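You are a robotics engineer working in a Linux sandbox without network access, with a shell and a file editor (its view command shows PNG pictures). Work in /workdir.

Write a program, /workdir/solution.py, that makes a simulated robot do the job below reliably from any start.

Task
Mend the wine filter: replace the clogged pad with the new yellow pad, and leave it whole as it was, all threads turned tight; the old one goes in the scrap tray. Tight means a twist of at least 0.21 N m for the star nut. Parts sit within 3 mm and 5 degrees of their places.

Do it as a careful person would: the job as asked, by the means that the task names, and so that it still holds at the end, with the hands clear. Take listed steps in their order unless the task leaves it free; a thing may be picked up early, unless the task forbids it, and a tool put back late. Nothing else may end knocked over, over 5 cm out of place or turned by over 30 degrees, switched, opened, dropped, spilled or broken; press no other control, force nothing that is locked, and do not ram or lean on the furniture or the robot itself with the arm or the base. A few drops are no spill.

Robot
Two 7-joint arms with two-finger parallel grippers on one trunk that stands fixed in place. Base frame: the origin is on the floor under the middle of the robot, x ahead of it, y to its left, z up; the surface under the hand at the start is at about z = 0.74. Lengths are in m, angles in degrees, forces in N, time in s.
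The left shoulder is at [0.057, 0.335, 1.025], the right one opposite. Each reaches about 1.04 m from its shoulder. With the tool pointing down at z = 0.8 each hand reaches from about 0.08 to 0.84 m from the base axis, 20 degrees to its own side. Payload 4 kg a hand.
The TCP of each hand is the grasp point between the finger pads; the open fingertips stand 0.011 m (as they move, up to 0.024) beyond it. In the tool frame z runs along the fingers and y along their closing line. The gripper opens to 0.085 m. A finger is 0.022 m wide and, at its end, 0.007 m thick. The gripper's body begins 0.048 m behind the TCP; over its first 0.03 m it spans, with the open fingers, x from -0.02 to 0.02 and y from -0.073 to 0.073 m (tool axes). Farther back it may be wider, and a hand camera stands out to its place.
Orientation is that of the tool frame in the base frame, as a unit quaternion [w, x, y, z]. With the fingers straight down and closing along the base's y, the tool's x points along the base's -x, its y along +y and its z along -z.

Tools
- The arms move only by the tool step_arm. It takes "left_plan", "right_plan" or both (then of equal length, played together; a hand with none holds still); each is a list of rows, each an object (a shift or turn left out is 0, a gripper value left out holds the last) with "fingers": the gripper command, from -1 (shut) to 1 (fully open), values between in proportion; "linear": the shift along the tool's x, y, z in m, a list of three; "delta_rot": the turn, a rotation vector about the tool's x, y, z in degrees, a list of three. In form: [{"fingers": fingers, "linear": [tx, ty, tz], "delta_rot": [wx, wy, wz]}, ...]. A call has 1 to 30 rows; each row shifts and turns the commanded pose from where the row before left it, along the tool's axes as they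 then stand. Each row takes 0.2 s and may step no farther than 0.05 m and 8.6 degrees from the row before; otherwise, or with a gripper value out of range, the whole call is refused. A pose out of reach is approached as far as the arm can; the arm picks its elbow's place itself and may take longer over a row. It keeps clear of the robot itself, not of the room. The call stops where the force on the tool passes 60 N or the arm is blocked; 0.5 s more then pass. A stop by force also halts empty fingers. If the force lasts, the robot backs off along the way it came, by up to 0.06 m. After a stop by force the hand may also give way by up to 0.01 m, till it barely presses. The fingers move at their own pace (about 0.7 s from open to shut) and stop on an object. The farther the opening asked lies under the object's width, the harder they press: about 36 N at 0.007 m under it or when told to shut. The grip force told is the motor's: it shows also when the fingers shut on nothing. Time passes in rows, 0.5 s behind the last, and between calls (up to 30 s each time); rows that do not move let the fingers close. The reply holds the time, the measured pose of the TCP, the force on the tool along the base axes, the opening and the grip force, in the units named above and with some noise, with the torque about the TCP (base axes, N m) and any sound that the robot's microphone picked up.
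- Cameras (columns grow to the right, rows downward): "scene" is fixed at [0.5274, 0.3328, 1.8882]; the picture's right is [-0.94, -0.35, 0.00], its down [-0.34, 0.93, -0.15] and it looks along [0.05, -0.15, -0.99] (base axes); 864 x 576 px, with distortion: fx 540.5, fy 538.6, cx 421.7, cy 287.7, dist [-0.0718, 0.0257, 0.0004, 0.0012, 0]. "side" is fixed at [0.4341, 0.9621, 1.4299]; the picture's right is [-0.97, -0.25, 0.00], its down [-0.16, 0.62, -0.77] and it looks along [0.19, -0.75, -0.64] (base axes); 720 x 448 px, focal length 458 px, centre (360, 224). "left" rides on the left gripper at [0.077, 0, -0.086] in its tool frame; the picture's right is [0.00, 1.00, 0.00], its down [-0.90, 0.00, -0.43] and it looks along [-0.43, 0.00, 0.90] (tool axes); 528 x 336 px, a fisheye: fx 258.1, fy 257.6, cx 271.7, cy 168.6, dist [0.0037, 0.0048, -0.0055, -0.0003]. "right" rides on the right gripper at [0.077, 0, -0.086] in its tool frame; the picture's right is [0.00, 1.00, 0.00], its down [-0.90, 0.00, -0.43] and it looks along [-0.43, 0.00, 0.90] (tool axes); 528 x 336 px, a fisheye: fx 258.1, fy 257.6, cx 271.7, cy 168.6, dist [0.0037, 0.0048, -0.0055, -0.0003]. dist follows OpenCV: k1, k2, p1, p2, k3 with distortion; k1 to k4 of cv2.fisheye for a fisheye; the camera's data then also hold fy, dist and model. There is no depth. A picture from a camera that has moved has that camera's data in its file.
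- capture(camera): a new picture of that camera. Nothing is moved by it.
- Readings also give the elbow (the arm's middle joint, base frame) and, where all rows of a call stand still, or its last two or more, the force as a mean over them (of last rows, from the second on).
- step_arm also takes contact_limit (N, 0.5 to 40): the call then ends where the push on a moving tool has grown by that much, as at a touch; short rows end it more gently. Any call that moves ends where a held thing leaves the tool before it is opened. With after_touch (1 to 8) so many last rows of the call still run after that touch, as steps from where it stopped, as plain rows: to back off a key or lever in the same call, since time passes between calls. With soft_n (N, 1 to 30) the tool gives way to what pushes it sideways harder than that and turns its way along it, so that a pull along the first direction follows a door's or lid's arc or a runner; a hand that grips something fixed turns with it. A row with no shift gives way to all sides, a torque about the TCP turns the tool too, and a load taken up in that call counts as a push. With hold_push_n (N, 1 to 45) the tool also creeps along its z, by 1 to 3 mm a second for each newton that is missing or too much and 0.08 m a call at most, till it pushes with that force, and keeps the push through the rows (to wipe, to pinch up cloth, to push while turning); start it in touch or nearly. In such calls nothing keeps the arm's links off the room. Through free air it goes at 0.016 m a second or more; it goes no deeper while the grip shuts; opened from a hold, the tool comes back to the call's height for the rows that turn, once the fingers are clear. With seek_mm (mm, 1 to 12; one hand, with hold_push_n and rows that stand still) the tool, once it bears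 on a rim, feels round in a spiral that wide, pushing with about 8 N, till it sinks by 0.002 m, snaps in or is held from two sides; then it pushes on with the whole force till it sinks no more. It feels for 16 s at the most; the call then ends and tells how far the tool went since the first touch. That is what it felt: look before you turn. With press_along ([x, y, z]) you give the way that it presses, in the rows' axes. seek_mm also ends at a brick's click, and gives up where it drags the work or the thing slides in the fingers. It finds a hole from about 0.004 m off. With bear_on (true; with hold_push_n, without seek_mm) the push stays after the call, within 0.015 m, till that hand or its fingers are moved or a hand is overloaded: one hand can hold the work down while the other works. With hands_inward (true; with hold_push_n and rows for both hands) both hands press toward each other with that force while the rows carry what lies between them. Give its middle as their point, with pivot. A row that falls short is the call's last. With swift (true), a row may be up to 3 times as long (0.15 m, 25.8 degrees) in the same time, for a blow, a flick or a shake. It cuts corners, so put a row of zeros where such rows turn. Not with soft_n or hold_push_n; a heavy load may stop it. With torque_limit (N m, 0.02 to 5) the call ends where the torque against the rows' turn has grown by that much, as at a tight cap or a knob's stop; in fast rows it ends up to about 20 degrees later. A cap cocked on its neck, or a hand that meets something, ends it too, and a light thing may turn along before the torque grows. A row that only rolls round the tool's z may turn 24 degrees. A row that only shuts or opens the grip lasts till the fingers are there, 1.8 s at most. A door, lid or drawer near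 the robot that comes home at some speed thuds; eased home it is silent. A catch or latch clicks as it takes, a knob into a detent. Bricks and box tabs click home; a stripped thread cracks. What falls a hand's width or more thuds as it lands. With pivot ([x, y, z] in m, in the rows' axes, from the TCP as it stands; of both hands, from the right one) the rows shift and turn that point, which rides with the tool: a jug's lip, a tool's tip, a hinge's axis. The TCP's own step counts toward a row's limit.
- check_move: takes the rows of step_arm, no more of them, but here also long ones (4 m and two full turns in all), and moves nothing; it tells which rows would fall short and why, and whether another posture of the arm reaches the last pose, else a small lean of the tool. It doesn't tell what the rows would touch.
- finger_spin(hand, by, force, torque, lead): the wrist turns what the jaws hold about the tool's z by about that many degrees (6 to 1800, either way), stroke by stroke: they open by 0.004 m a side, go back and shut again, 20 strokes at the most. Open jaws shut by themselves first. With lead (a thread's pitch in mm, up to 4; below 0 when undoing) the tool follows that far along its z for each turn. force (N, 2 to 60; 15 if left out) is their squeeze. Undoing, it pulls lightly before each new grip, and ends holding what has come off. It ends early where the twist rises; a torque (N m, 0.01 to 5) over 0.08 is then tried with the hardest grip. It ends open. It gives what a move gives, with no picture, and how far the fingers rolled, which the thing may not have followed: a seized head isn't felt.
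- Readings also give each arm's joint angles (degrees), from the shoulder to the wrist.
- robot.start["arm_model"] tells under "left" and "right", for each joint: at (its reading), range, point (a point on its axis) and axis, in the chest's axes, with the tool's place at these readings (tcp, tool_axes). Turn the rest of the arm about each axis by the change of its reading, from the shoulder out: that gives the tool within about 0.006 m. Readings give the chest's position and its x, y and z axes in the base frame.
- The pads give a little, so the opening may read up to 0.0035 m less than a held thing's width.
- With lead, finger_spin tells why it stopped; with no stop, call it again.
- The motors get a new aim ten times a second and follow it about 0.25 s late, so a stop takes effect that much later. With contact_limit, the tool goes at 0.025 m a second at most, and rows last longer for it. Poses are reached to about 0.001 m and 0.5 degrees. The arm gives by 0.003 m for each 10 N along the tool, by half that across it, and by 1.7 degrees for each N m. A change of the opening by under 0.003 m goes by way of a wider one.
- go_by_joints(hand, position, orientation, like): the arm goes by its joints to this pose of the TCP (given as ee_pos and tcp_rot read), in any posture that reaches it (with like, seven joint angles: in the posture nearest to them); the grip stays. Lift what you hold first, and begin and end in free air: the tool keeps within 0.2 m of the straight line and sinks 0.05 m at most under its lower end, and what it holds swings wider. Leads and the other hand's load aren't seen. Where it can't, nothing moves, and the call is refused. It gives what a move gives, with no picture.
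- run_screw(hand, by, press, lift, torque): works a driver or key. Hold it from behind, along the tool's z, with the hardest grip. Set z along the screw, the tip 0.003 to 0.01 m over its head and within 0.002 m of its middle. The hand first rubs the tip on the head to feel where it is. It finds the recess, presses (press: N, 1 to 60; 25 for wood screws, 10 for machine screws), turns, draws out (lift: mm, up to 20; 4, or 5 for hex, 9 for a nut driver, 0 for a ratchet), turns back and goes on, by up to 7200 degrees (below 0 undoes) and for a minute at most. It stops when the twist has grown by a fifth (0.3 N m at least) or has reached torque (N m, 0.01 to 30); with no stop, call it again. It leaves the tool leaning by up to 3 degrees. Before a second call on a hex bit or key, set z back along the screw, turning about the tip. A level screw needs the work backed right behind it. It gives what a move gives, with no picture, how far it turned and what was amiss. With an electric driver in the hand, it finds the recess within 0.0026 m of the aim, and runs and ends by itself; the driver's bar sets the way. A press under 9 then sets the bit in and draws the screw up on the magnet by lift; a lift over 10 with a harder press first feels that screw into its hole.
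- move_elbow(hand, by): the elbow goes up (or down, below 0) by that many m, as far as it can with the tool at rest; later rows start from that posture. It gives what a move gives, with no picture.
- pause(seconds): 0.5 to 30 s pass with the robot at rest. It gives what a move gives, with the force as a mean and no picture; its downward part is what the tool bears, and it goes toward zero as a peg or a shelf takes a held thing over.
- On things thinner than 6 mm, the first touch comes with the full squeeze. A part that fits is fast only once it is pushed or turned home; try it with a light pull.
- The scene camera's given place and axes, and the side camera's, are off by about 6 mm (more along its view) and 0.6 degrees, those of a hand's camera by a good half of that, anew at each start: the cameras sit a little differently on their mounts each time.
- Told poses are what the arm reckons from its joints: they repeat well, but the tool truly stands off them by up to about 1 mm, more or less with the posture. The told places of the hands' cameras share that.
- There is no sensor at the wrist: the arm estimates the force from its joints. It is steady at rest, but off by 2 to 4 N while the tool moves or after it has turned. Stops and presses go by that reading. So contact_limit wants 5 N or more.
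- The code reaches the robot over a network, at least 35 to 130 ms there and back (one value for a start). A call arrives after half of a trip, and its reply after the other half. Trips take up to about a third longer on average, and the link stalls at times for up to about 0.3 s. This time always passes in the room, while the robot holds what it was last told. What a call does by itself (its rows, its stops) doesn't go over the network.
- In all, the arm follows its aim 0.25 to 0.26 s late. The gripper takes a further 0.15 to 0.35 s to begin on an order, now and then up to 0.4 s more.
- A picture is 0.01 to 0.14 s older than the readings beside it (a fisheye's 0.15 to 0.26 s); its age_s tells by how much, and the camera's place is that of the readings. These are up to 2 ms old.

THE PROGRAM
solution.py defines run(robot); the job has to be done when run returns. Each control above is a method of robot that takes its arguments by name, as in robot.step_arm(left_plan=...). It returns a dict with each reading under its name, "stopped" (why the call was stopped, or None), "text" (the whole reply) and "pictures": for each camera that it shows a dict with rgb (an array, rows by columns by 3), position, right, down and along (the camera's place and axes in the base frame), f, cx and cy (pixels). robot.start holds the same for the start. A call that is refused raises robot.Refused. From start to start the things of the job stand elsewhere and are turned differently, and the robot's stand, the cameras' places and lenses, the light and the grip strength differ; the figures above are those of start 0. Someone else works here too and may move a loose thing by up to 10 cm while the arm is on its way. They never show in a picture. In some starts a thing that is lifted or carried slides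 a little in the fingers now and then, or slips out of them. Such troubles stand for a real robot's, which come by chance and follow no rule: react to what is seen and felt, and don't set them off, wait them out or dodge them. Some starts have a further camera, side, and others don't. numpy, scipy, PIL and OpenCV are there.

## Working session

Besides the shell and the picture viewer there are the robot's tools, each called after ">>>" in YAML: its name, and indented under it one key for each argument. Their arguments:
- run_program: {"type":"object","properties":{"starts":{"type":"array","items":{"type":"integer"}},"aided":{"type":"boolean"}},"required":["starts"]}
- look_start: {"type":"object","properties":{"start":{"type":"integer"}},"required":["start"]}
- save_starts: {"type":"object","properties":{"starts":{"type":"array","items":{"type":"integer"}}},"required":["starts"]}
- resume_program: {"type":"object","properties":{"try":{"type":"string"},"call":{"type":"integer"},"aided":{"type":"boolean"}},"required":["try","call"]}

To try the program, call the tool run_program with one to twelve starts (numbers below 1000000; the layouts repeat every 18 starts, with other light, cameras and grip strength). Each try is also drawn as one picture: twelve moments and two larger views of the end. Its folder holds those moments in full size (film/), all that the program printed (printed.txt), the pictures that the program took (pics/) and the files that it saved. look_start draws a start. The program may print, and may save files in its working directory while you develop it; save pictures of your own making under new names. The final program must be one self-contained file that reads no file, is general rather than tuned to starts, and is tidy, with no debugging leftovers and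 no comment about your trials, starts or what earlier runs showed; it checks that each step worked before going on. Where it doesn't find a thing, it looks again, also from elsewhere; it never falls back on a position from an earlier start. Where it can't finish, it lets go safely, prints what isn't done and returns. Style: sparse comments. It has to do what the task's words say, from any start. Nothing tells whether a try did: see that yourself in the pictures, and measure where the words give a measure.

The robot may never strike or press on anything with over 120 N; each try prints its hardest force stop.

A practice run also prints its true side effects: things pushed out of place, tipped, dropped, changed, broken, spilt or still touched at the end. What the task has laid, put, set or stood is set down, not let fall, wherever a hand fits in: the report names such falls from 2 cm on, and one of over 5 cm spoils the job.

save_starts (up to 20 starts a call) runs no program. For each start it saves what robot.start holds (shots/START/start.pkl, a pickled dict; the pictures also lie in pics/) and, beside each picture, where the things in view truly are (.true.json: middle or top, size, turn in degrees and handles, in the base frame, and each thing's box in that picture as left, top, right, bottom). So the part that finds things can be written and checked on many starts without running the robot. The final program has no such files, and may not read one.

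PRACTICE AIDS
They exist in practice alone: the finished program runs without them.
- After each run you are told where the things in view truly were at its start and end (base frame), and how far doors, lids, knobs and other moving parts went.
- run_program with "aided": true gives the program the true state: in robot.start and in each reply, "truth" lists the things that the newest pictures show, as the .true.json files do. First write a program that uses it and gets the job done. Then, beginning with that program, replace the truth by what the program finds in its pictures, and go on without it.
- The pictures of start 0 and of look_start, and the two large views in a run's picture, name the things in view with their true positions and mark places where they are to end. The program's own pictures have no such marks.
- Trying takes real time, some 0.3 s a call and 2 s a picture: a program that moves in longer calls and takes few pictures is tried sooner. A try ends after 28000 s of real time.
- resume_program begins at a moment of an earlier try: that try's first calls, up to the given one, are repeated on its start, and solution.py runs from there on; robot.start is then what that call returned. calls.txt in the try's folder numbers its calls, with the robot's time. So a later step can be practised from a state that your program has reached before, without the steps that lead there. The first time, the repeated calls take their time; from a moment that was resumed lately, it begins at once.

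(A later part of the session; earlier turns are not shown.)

```bash
cd /workdir && ls && ls runs | tail -20 && wc -l dev/*.py solution.py && cat dev/task.py
```

```text
dev
pics
runs
shots
solution.py
start0
zoom.py
004_start16
004_start2
005_start16
006_start0
006_start16
007_start16
008_start0
008_start11
008_start16
008_start5
009_start0
009_start14
009_start16
009_start2
010_start0
010_start12
010_start16
010_start2
010_start5
010_start7
     9 dev/build.py
    26 dev/cam.py
    68 dev/harness.py
    62 dev/lib0.py
    14 dev/mont.py
    10 dev/o1.py
    24 dev/o2.py
    24 dev/t1.py
    16 dev/t10.py
    34 dev/t2.py
     7 dev/t3.py
    14 dev/t4.py
    12 dev/t5.py
    20 dev/t6.py
    16 dev/t7.py
    15 dev/t8.py
    23 dev/t9.py
   750 dev/task.py
    37 dev/tv.py
   458 dev/vis.py
  1280 solution.py
  2919 total


# ---------------------------------------------------------------- the hand

class Trouble(Exception):
    """The job cannot go on."""


class Slipped(Exception):
    """The held part has left the fingers."""


def tool_at(x, y, z, heading):
    return flat(x, y, z, heading) @ DOWN


def raised(pose, height):
    return shift(z=height) @ pose


def levelled(pose, z):
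    return flat(*pose[:2, 3], z, yaw_of(pose))


def heading_of(tool):
    """The tool's yaw, counted within the range that the wrist turns through."""
    return (yaw_of(tool @ DOWN) + 20) % 360 - 20


def stretch(tool):
    """How far the wrist stands from the shoulder."""
    return np.linalg.norm(place(tool, [0, 0, -HAND_LENGTH]) - SHOULDER)


def gap(a, b):
    return np.linalg.norm(a[:2, 3] - b[:2, 3])


def hand_points(opening):
    """Points on the fingers, the gripper's body, the wrist and the camera, in the tool's axes."""
    inner, tip = opening / 2, fingertip(opening)
    levels = [(0.011, inner + 0.007, tip), (0.011, inner + 0.009, tip - 0.018), (0.016, inner + 0.03, tip - 0.04),
              (0.02, 0.073, -0.048), (0.045, 0.045, -0.1), (0.05, 0.05, -0.15), (0.055, 0.055, -0.21)]
    points = [(a * x, b * y, z) for x, y, z in levels for a in (-1, 0, 1) for b in (-1, 1)]
    points += [(a * x, 0, z) for x, _, z in levels[3:] for a in (-1, 1)]
    return np.array(points + [(x, y, z) for x, z in ((0.06, -0.093), (0.095, -0.077), (0.11, -0.11)) for y in (-0.025, 0.025)])


class Hand:
    """One arm. `aim` is the commanded pose, `pose` the measured one."""

    def __init__(self, robot, side, reading):
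        self.robot, self.side = robot, side
        self.note(reading)
        self.aim = self.pose

    def note(self, reply):
        w, x, y, z = reply[f"{self.side}_tcp_rot"]
        self.pose = shift(*reply[f"{self.side}_ee_pos"])
        self.pose[:3, :3] = Rotation.from_quat([x, y, z, w]).as_matrix()
        self.opening = reply[f"{self.side}_grip_width"]
        self.force = np.array(reply[f"{self.side}_force"])
        self.wrist = reply[f"{self.side}_joint angles"][6]
        self.text = reply.get("text", "")
        self.stopped = reply.get("stopped") or ""

    def plan(self, steps):
        rows = [{"linear": [float(v) for v in s[:3]], "delta_rot": [float(v) for v in s[3:]]} for s in steps]
        return {f"{self.side}_plan": rows}

    def play(self, steps, opening=None, **options):
        """Run shifts and turns in the tool's axes. True if they ran to their end."""
        for first in range(0, len(steps), 30):
            plan, start = self.plan(steps[first:first + 30]), self.aim
            if opening is not None:
                plan[f"{self.side}_plan"][0]["fingers"] = 2 * opening / MAX_OPENING - 1
            self.note(self.robot.step_arm(**plan, **options))
            for step in steps[first:first + 30]:
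                self.aim = self.aim @ nudge(step)
            if "row's line" in self.stopped:
                way = self.aim[:3, 3] - start[:3, 3]
                self.aim = shift(*(way * (way @ (self.pose - self.aim)[:3, 3]) / (way @ way + 1e-12))) @ self.aim
            elif self.stopped or "out of reach" in self.text:
                self.aim = self.pose
            else:
                continue
            return False
        return True

    def route(self, waypoints, pace=0.04):
        here, steps = self.aim, []
        middle = 135 - self.wrist
        heading = middle + wrap(heading_of(here) - middle)
        for target in waypoints:
            goal = heading + wrap(heading_of(target) - heading)
            if abs(goal - heading) > 10:
                goal = heading_of(target)
            ends = [np.r_[pose[:3, 3], between(turn(z=yaw), pose @ DOWN)[3:], yaw]
                    for pose, yaw in ((here, heading), (target, goal))]
            change = ends[1] - ends[0]
            count = int(max(np.linalg.norm(change[:3]) / pace, np.abs(change[3:]).sum() / 8.4)) + 1
            for values in np.linspace(*ends, count + 1)[1:]:
                pose = flat(*values[:3], values[6]) @ turn(*values[3:6]) @ DOWN
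                steps.append(between(here, pose))
                here = pose
            heading = goal
        return steps

    def move(self, *waypoints, pace=0.04, **options):
        return self.play(self.route(waypoints, pace), **options)

    def settle(self, target, **options):
        """Move, then take up what the joints' friction has left over. True if the tool is there."""
        for _ in range(3):
            self.move(target, **options)
            options = {}
            error = between(target, self.pose)
            if np.linalg.norm(error[:2]) < 0.0007 and abs(error[2]) < 0.0015 and np.abs(error[3:]).max() < 0.4:
                break
            self.aim = self.aim @ nudge(0.6 * between(self.aim, self.pose))
        return np.linalg.norm(error[:3]) < 0.0025 and np.abs(error[3:]).max() < 1.5

    def lower(self, target, pace=0.005):
        """Go on until something is touched, trying twice as the force reading is rough. Returns the way left."""
        for limit in (6, 7, 8):
            before = self.pose
            done = self.move(target, pace=pace, contact_limit=limit)
            left = np.linalg.norm(between(self.pose, target)[:3])
            if done or left < 0.005 or np.linalg.norm(between(before, self.pose)[:3]) < 0.0015:
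                break
        return 0 if done else left

    def slide(self, depth, pace=0.02, **options):
        count = int(abs(depth) / pace) + 1
        return self.play([[0, 0, depth / count, 0, 0, 0]] * count, **options)

    def roll(self, angle, depth=0.0, pace=24, **options):
        count = int(abs(angle) / pace) + 1
        return self.play([[0, 0, depth / count, 0, 0, angle / count]] * count, **options)

    def grip(self, opening):
        self.play([np.zeros(6)], opening=opening)

    def rest(self):
        self.note(self.robot.pause(seconds=0.5))


# ---------------------------------------------------------------- the table and what is on it

STATIONS = [(0.58, 0.15, 180), (0.6, 0.47, 180), (0.55, -0.13, 170), (0.43, -0.1, 170), (0.43, 0.2, 180),
            (0.43, 0.5, 180), (0.68, 0.3, 180), (0.45, 0.05, 90), (0.5, 0.35, 250)]


class Bench:
    """Knows where the things are, looks for them and moves them about."""

    def __init__(self, robot):
        self.robot = robot
        self.hand = Hand(robot, "left", robot.start)
        picture = robot.start["pictures"]["left"]
        self.on_tool = np.linalg.inv(self.hand.pose) @ camera_pose(picture)
        self.mount = np.zeros(6)
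        self.first_view = View(picture, self.on_tool, self.mount, self.hand.opening)
        self.where = {}
        self.stack = {CLOGGED, PLATE, WHITE, HEAD, *NUTS}
        self.held, self.in_hand = None, None

    # -------- room

    @staticmethod
    def on_filter(part, base):
        return base @ shift(part.stud if part.small else 0, 0, part.seat)

    def things(self, but=()):
        poses = dict(self.where)
        if BASE in poses:
            poses.update({part: self.on_filter(part, poses[BASE]) for part in self.stack})
        return [(shape, pose) for shape, pose in poses.items() if shape is not self.held and shape not in but]

    def clearance(self, points, but=()):
        """The least distance of these points from any known thing, or from the back of the work area."""
        least = min(0.05, WORK_AREA[1, 0] - np.max(points[:, 0] - 0.4 * (points[:, 2] - TABLE)))
        for shape, pose in self.things(but):
            local = place(np.linalg.inv(pose), points)
            local[:, :2] = np.abs(local[:, :2])
            for box in shape.boxes:
                beyond = local - box
                depth = np.minimum(beyond.max(axis=1), 0)
                least = min(least, np.min(np.linalg.norm(beyond.clip(0), axis=1) + depth))
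        return least

    def support(self, pose, but):
        """The height of the surface under a small thing."""
        height = TABLE
        for shape, other in self.things(but):
            local = np.abs(place(np.linalg.inv(other), pose[:3, 3]))
            for x, y, top in shape.boxes[:1 if shape in (BOARD, TRAY, BASE) else 2]:
                if local[0] < x and local[1] < y and not shape.small:
                    height = max(height, other[2, 3] + (TRAY_FLOOR if shape is TRAY else top))
        return height

    def facing(self, pose, hold, period=180, heading=110, part=None):
        """Of a symmetric thing's equal poses, the one that suits the arm best for this hold."""
        def cost(twin):
            tool = twin @ hold
            crowded = 0
            if part is not None:
                crowded = max(0, 0.004 - self.clearance(place(tool, hand_points(part.width + 0.014)[6:]), [part]))
            return (abs(heading_of(tool) - heading) / 4000 + 5 * max(0, stretch(tool) - REACH + 0.01)
                    + 20 * crowded + 0.2 * (abs(heading_of(tool) - 160) > 140))
        return min((pose @ turn(z=angle) for angle in range(0, 360, period)), key=cost)

    def free_spots(self, part, wish):
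        """Bare places on the table for a part that lies like `wish`, the nearest first."""
        def box(shape, pose, margin):
            size = 2 * np.abs(shape.outline).max(axis=0) + 2 * margin
            return tuple(1000 * pose[:2, 3]), tuple(1000 * size), yaw_of(pose)

        taken = [box(shape, pose, 0.03 if shape.small or shape is BASE else 0.005) for shape, pose in self.things([part])]
        front = WORK_AREA[0, 0] + 0.04 + np.abs(place(turn(z=yaw_of(wish)), part.rim(0))[:, 0]).max()
        spots = [flat(x, y, TABLE, yaw_of(wish)) for x in np.arange(front, 0.64, 0.01) for y in np.arange(-0.2, 0.6, 0.01)]
        for spot in sorted(spots, key=lambda spot: gap(spot, wish)):
            mine = box(part, spot, 0.022)
            if not any(cv2.rotatedRectangleIntersection(mine, other)[0] for other in taken):
                yield spot

    # -------- looking

    def look(self):
        """A picture from where the hand is. It also tells how the held part lies in the fingers."""
        self.hand.rest()
        self.check_grip()
        picture = self.robot.capture(camera="left")["pictures"]["left"]
        view = View(picture, self.on_tool, self.mount, self.hand.opening, self.first_view.table_tint)
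        if self.held:
            self.refit(view)
            view = view.without([(self.held, view.tool @ self.in_hand)])
        return view

    def check_grip(self):
        if self.held and not -0.004 < self.hand.opening - self.held.width < 0.0075:
            pose = self.hand.pose @ self.in_hand
            self.where[self.held] = levelled(pose, TABLE)
            self.lost, self.held = self.held, None
            raise Slipped

    def refit(self, view):
        part, fits = self.held, []
        for change in (np.eye(4), shift(z=0.005), turn(y=6), turn(y=-6), turn(y=14), turn(y=-14), turn(y=25), turn(y=-25)):
            spread = [0.0006, 0.0006, 0.003, 1, 1, 1] if part.small else [0.005, 0.005, 0.004, 3, 3, 3]
            fits.append(Fit(part, view, view.tool @ change @ self.in_hand, spread))
            if fits[-1].share > 0.85:
                break
        fit = max(fits, key=lambda f: f.count)
        if fit.good:
            self.in_hand = np.linalg.inv(view.tool) @ fit.pose

    def fit(self, shape, view, guess, spread, **options):
        if shape is BASE:
            view = view.without([(part, self.on_filter(part, guess)) for part in self.stack])
        return Fit(shape, view, guess, spread, **options)

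    def postures(self, shape, view, guess):
        """Fits of the ways in which a thing may have come to lie at about this place."""
        lying = LYING if self.mount.any() else LEVEL
        if shape.small:
            spot = levelled(guess, self.support(guess, NUTS))
            ways = [turn(z=yaw) @ rest for rest, period in ((Nut.UPRIGHT, 60), (Nut.UPSIDE_DOWN, 60), (Nut.ON_SIDE, 360))
                    for yaw in range(0, period, 30)]
            return [Fit(shape, view, spot @ way, lying) for way in ways]
        if not isinstance(shape, Part):
            first = self.fit(shape, view, guess, lying, reaches=(14, 8, 5))
            return [self.fit(shape, view, first.pose, lying)]
        fits = [Fit(shape, view, guess, LOOSE, reaches=(12, 8, 5, 3, 2))]
        for x, y in ((0, 15), (0, -15), (15, 0), (-15, 0)) * int(fits[0].share < 0.8):
            fits.append(Fit(shape, view, guess @ turn(x, y), LOOSE, reaches=(12, 8, 5, 3, 2)))
        return fits

    def spot(self, shape, view, near=None):
        """The pose of a thing in a view, or None. It is sought where it last was, then all round."""
        fits = []
        if near is not None:
            loose = not shape.small and tilt_of(near) > 1
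            fits.append(self.fit(shape, view, near, LOOSE if loose else LYING if self.mount.any() else LEVEL))
            if fits[0].good and (fits[0].share > 0.8 or shape in self.stack) and shape is not self.lost:
                return fits[0].pose
            if shape in self.stack:
                return None
        height = view.pose[2, 3] - TABLE
        centre = place(view.pose, [0, 0, 0.9 * height])
        levels = (RAIL_TOP, 0, 0.05) if isinstance(shape, Part) and not shape.small else (0,)
        guesses = [guess for z in levels for guess in search(shape, view, shift(*centre[:2], TABLE + z), 0.1 + height,
                                                             count=6 if shape.small else 2)]
        guesses += [shift(*place(near, [0, 0, 0.013])[:2])] if shape.small and near is not None else []
        for guess in guesses:
            if self.plausible(shape, guess):
                fits += self.postures(shape, view, guess)
        fits = [f for f in fits if f.good and f.visible > 0.3 and self.plausible(shape, f.pose)]
        if not fits:
            return None
        pose = max(fits, key=lambda f: f.share ** 2 * f.visible + 0.02 * (tilt_of(f.pose) < 5)).pose
        return self.rested(shape, view, pose) if isinstance(shape, Part) and not shape.small else pose

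    def plausible(self, shape, pose):
        """On the table, and not another thing that looks alike."""
        alike = NUTS + [HEAD] if shape.small else [HEAD, WHITE] if shape in (HEAD, WHITE) else []
        others = [other for thing, other in self.things([shape]) if thing in alike and (shape.small or thing not in self.stack)]
< truncated lines 358-465 >
...rt.hold, part.period, part=part)

        def stand(pose):
            if part.small:
                spot = shift(*place(pose, [0, 0, 0.013])) @ turn(z=yaw_of(pose)) @ shift(z=-0.013)
                return raised(self.facing(spot, part.hold, 60, part=part) @ part.hold, 0.06)
            return raised(grasped(pose) @ part.hold, 0.085) @ shift(x=0.025)

        for _ in range(5):
            if part in self.stack:
                self.travel(stand(self.on_filter(part, self.where[BASE])))
                pose = self.spot(part, self.look(), self.on_filter(part, self.where[BASE]))
                if pose is None:
                    self.locate(BASE, self.over_filter)
                    continue
            else:
                pose = self.locate(part, stand)
            if part.small and tilt_of(pose) > 45:
                self.turn_over(part, pose)
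                continue
            pose = grasped(pose)
            if self.take(part, pose, pose @ part.hold):
                return
            side = None
        raise Trouble(f"the {part.name} cannot be picked up")

    def release(self):
        part = self.held
        self.where[part] = self.hand.pose @ self.in_hand
        self.hand.grip(self.hand.opening + 0.013)
        self.held = None
        self.hand.slide(-0.045)

    def set_down(self, goal):
        """Lay the held part at a pose."""
        part = self.held
        self.travel(raised(goal, 0.03) @ np.linalg.inv(self.in_hand))
        self.look()
        tool = goal @ np.linalg.inv(self.in_hand)
        self.hand.move(raised(tool, 0.014))
        left = self.hand.lower(raised(tool, -0.003))
        self.check_grip()
        if left > 0.012:
            self.lost = part
        self.release()
        self.where[part] = shift(*(self.where[part] - goal)[:2, 3]) @ goal

    def turn_over(self, nut, pose):
        """Give a toppled nut a quarter turn: take it with the hand leaning one way, leave it leaning the other."""
        def grasp(pose, heading, lean):
            knob = place(pose, [0, 0, Nut.KNOB_MIDDLE])
            depth = min(0.013, knob[2] - self.support(pose, NUTS) - 0.0015) * np.sqrt(0.5)
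            corner = shift(np.sign(lean) * (0.011 - depth), 0, depth - fingertip(0.03))
            return tool_at(*knob, heading) @ turn(y=lean) @ corner

        def roomy(tool):
            wrist = place(tool, [0, 0, -HAND_LENGTH])
            return (stretch(tool) < REACH - 0.02 and wrist[0] > 0.24 and 20 < heading_of(tool) < 280
                    and min(self.clearance(place(tool @ shift(z=z), hand_points(0.046)), [nut]) for z in (0, -0.04)) > 0.004)

        def turns(pose):
            """Grasps of the nut, each with the pose that the quarter turn leaves it in."""
            if tilt_of(pose) > 135:
                options = [(yaw_of(pose) + k, lean) for k in range(0, 360, 60) for lean in (45, -45)]
            else:
                yaw = np.degrees(np.arctan2(pose[1, 2], pose[0, 2]))
                options = [(yaw, -45), (yaw + 180, 45)]
            for heading, lean in options:
                tool = grasp(pose, heading, lean)
                knob = tool_at(*place(pose, [0, 0, Nut.KNOB_MIDDLE]), heading)
                turned = knob @ turn(y=-2 * lean) @ np.linalg.inv(knob) @ pose
                height = TABLE + (0.0145 if tilt_of(pose) > 135 else 0)
                yield tool, raised(turned, height - turned[2, 3])

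        def landing(tool, pose, turned):
            spots = [shift(*turned[:2, 3])] * int(self.support(turned, NUTS) == TABLE)
            for spot in spots + list(itertools.islice(self.free_spots(nut, shift(*pose[:2, 3])), 0, 600, 12)):
                for yaw in (0, 45, -45, 90, -90, 135, -135, 180):
                    goal = spot @ turn(z=yaw) @ shift(*-turned[:2, 3]) @ turned
                    if roomy(goal @ np.linalg.inv(pose) @ tool):
                        return goal

        for tool, turned in turns(pose):
            goal = landing(tool, pose, turned) if roomy(tool) else None
            if goal is not None:
                if self.take(nut, pose, tool):
                    self.set_down(goal)
                return
        # No room for the leaning hand: carry the nut, as it lies, to where there is.
        middle = place(pose, [0, 0, Nut.KNOB_MIDDLE])
        yaw = yaw_of(pose) if tilt_of(pose) > 135 else np.degrees(np.arctan2(pose[1, 2], pose[0, 2]))
        spot = flat(*middle[:2], self.support(pose, NUTS), yaw)
        hold = shift(z=max(0.025, middle[2] - spot[2, 3] + 0.016)) @ DOWN
        spot = self.facing(spot, hold, 60 if tilt_of(pose) > 135 else 180, part=nut)
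        for free in itertools.islice(self.free_spots(nut, shift(*middle[:2])), 0, None, 8):
            for yaw in range(30, 280, 30):
                goal = free @ turn(z=yaw) @ np.linalg.inv(spot) @ pose
                if any(roomy(tool) and roomy(turned @ np.linalg.inv(goal) @ tool) for tool, turned in turns(goal)):
                    if self.take(nut, pose, spot @ hold):
                        self.set_down(goal)
                    return
        raise Trouble(f"there is no room to stand the {nut.name} up")

    def put_aside(self, part, goal, side=None):
        """Take a part, if it is not yet held, and lay it at the pose that `goal()` gives."""
        if self.held is not part:
            self.pick(part, None if part is self.lost else side)
        self.set_down(goal())

    def park(self, part):
        def goal():
            here = self.hand.aim @ self.in_hand
            for yaw in (0, 180) if part is HEAD else (yaw_of(here),) if part.small else (90,):
                wish = flat(here[0, 3] - 0.03, here[1, 3], TABLE, yaw)
                if part is HEAD:
                    wish = wish @ turn(z=90)
                for spot in self.free_spots(part, wish):
                    spot = self.facing(spot, part.hold, part.period, part=part)
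                    tool = spot @ part.hold
                    if stretch(tool) < REACH - 0.02 and self.clearance(place(tool, hand_points(0.06)), [part]) > 0.012:
                        return spot
            raise Trouble(f"there is no room for the {part.name}")

        self.put_aside(part, goal)


# ---------------------------------------------------------------- the job

STROKE = 300
TIGHT = 0.35


class Job(Bench):
    lost = None

    def get_ready(self):
        right = Hand(self.robot, "right", self.robot.start)
        right.move(tool_at(0.36, -0.52, 1.08, 0))
        self.hand.rest()
        self.take_stock([BASE])
        for _ in range(3):
            base = self.facing(levelled(self.locate(BASE, self.over_filter), TABLE), DOWN, heading=90)
            views = []
            for angle, height, x, y in ((0, 0.19, -0.03, 0.02), (-70, 0.175, -0.04, 0), (90, 0.175, -0.04, -0.02),
                                        (170, 0.19, -0.03, 0)):
                self.travel(base @ flat(0, 0, height, angle) @ DOWN @ shift(x, y))
                views.append(self.look())
            fits = [self.fit(BASE, view, base, LEVEL) for view in views]
            if all(fit.share > 0.6 for fit in fits):
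                mount, base, scatter = calibrate(views, [fit.pose for fit in fits])
                if scatter < 0.4:
                    self.mount, self.where[BASE] = mount, base
                    self.first_view.remount(mount)
                    self.take_stock([BOARD, YELLOW, TRAY])
                    return
        raise Trouble("the filter cannot be measured")

    def take_stock(self, shapes):
        for shape in shapes:
            pose = self.spot(shape, self.first_view)
            if pose is not None:
                self.where[shape] = pose

    def over_stud(self, nut, base, height, heading):
        return tool_at(*self.on_filter(nut, base)[:2, 3], TABLE + height, heading)

    def unscrew(self, nut):
        hand = self.hand
        base = self.locate(BASE, self.over_filter)
        level = nut.seat + nut.hold[2, 3]
        heading = (yaw_of(base) + 10) % 60 + 50
        self.travel(self.over_stud(nut, base, level + 0.04, heading), opening=0.045)
        heading -= 60 * ((170 - hand.wrist) // 70)
        hand.roll(heading_of(hand.aim) - heading)
        hand.settle(self.over_stud(nut, base, level + 0.03, heading))
        if hand.lower(self.over_stud(nut, base, level, heading)) > 0.004:
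            raise Trouble(f"the fingers do not get round the {nut.name}")
        hand.settle(self.over_stud(nut, base, level, heading))
        for stroke in range(12):
            hand.grip(0.02)
            hand.roll(-STROKE, -PITCH * STROKE / 360 * (stroke < 8))
            if stroke >= 7:
                height = hand.pose[2, 3]
                hand.play([[0, 0, -0.002, 0, 0, 0]] * 2 + [np.zeros(6)])
                if hand.pose[2, 3] - height > 0.0025:
                    break
                hand.slide(0.004)
            hand.grip(0.041)
            hand.roll(STROKE)
        else:
            raise Trouble(f"the {nut.name} does not come off")
        self.held, self.in_hand = nut, np.linalg.inv(nut.hold)
        self.stack.discard(nut)
        hand.slide(-0.012, pace=0.006)
        self.look()

    def take_nut_off(self, nut):
        if nut in self.stack:
            self.unscrew(nut)
        self.park(nut)

    def park_white_pad(self):
        def stand(board):
            return self.facing(board, DOWN, heading=90) @ shift(0.03, 0, 0.22) @ DOWN

        if WHITE not in self.stack:
            return self.park(WHITE)
        board = self.locate(BOARD, stand)
        rails = max((board @ shift(0, side * 0.06, RAIL_TOP) for side in (1, -1)),
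                    key=lambda pose: gap(pose, self.where.get(YELLOW, shift())))
        rails = self.facing(rails, WHITE.hold)
        if stretch(rails @ WHITE.hold) > REACH:
            return self.park(WHITE)
        self.put_aside(WHITE, lambda: rails, side=rails)

    def scrap_clogged_pad(self):
        def stand(tray):
            return self.facing(tray, CLOGGED.hold) @ shift(0.06, 0, 0.13 if self.held else 0.2) @ DOWN

        def goal():
            tray = self.facing(self.locate(TRAY, stand), CLOGGED.hold)
            spots = [tray @ shift(x, y, TRAY_FLOOR) for x in (0, 0.008) for y in (0, -0.01, 0.01)]
            return min(spots, key=lambda spot: max(REACH - 0.01, stretch(spot @ CLOGGED.hold)))

        if TRAY not in self.where:
            self.locate(TRAY, stand)
        self.put_aside(CLOGGED, goal)

    def fit_on_studs(self, part):
        hand = self.hand

        def tool_for(base, height):
            pose = self.facing(base, part.hold, heading=heading_of(hand.aim))
            return pose @ shift(z=height) @ np.linalg.inv(self.in_hand)

        for _ in range(6):
            if self.held is not part:
                self.pick(part)
            base = self.locate(BASE, lambda base: tool_for(base, STUD_TOP + 0.015) @ shift(x=0.035))
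            hand.move(tool_for(base, STUD_TOP + 0.012))
            hand.settle(tool_for(base, STUD_TOP + 0.004))
            hand.move(raised(hand.aim, -0.013), pace=0.003, contact_limit=7)
            self.look()
            pose = hand.pose @ self.in_hand
            if place(pose, [[STUD_X, 0, 0], [-STUD_X, 0, 0]])[:, 2].max() > TABLE + STUD_TOP - 0.004:
                hand.slide(-0.025, pace=0.008)
                continue
            hand.lower(raised(hand.aim, TABLE + part.seat - 0.002 - pose[2, 3]))
            self.release()
            if self.seated(part):
                return
        raise Trouble(f"the {part.name} does not go onto the studs")

    def seated(self, part):
        self.travel(raised(self.hand.aim, 0.04) @ shift(x=0.025))
        view = self.look()
        self.stack.add(part)
        base = self.fit(BASE, view, self.where[BASE], LYING)
        if base.good:
            self.where[BASE] = base.pose
        seat = self.on_filter(part, self.where[BASE])
        fit = Fit(part, view, seat, LOOSE)
        error = np.abs(between(seat, fit.pose))
        if fit.good and error[:2].max() < 0.004 and error[2] < 0.005 and error[3:].max() < 3:
            return True
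        self.stack.discard(part)
        self.lost = part
        return False

    def screw_on(self, nut):
        hand = self.hand
        self.locate(BASE, self.over_filter)
        self.pick(nut)
        base = self.where[BASE]
        level = nut.seat + nut.hold[2, 3]
        self.travel(self.over_stud(nut, base, level + 0.022, 250))
        hand.roll(-160 - hand.wrist)
        self.look()
        heading = heading_of(hand.aim)
        offset = np.linalg.inv(shift(*self.in_hand[:2, 3]))
        hand.settle(self.over_stud(nut, base, level + 0.016, heading) @ offset)
        hand.lower(self.over_stud(nut, base, level + 0.005, heading) @ offset, pace=0.002)
        self.held = None
        self.stack.add(nut)
        for stroke in range(7):
            hand.roll(STROKE, PITCH * STROKE / 360)
            hand.rest()
            hand.grip(0.041)
            self.look()
            hand.roll(-STROKE)
            hand.grip(0.02)
        for _ in range(2):
            hand.note(self.robot.finger_spin(hand="left", by=540, force=15, torque=TIGHT, lead=PITCH * 1000))
            hand.aim = hand.pose
            self.look()
            if "twist" in hand.text:
                break
        hand.grip(0.045)
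        hand.slide(-0.06)

    def steps(self):
        return [
            ("measure the filter", self.get_ready),
            ("take off the first nut", lambda: self.take_nut_off(NUTS[0])),
            ("take off the second nut", lambda: self.take_nut_off(NUTS[1])),
            ("take off the head", lambda: self.park(HEAD)),
            ("take off the white pad", self.park_white_pad),
            ("take off the red plate", lambda: self.park(PLATE)),
            ("put the clogged pad in the scrap tray", self.scrap_clogged_pad),
            ("fit the yellow pad", lambda: self.fit_on_studs(YELLOW)),
            ("fit the red plate", lambda: self.fit_on_studs(PLATE)),
            ("fit the white pad", lambda: self.fit_on_studs(WHITE)),
            ("fit the head", lambda: self.fit_on_studs(HEAD)),
            ("tighten the first nut", lambda: self.screw_on(NUTS[0])),
            ("tighten the second nut", lambda: self.screw_on(NUTS[1])),
        ]

    def carry_out(self, step):
        for _ in range(6):
            try:
                return step()
            except Slipped:
                print(f"The {self.lost.name} has slipped out of the fingers.")
        raise Trouble(f"the {self.lost.name} keeps slipping")


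def run(robot):
    job = Job(robot)
    steps = job.steps()
    for index, (_, step) in enumerate(steps):
        try:
            job.carry_out(step)
        except (Trouble, robot.Refused) as trouble:
            print(f"Stopped: {trouble}. Not done: {'; '.join(name for name, _ in steps[index:])}.")
            return
    print("The filter is mended.")
```

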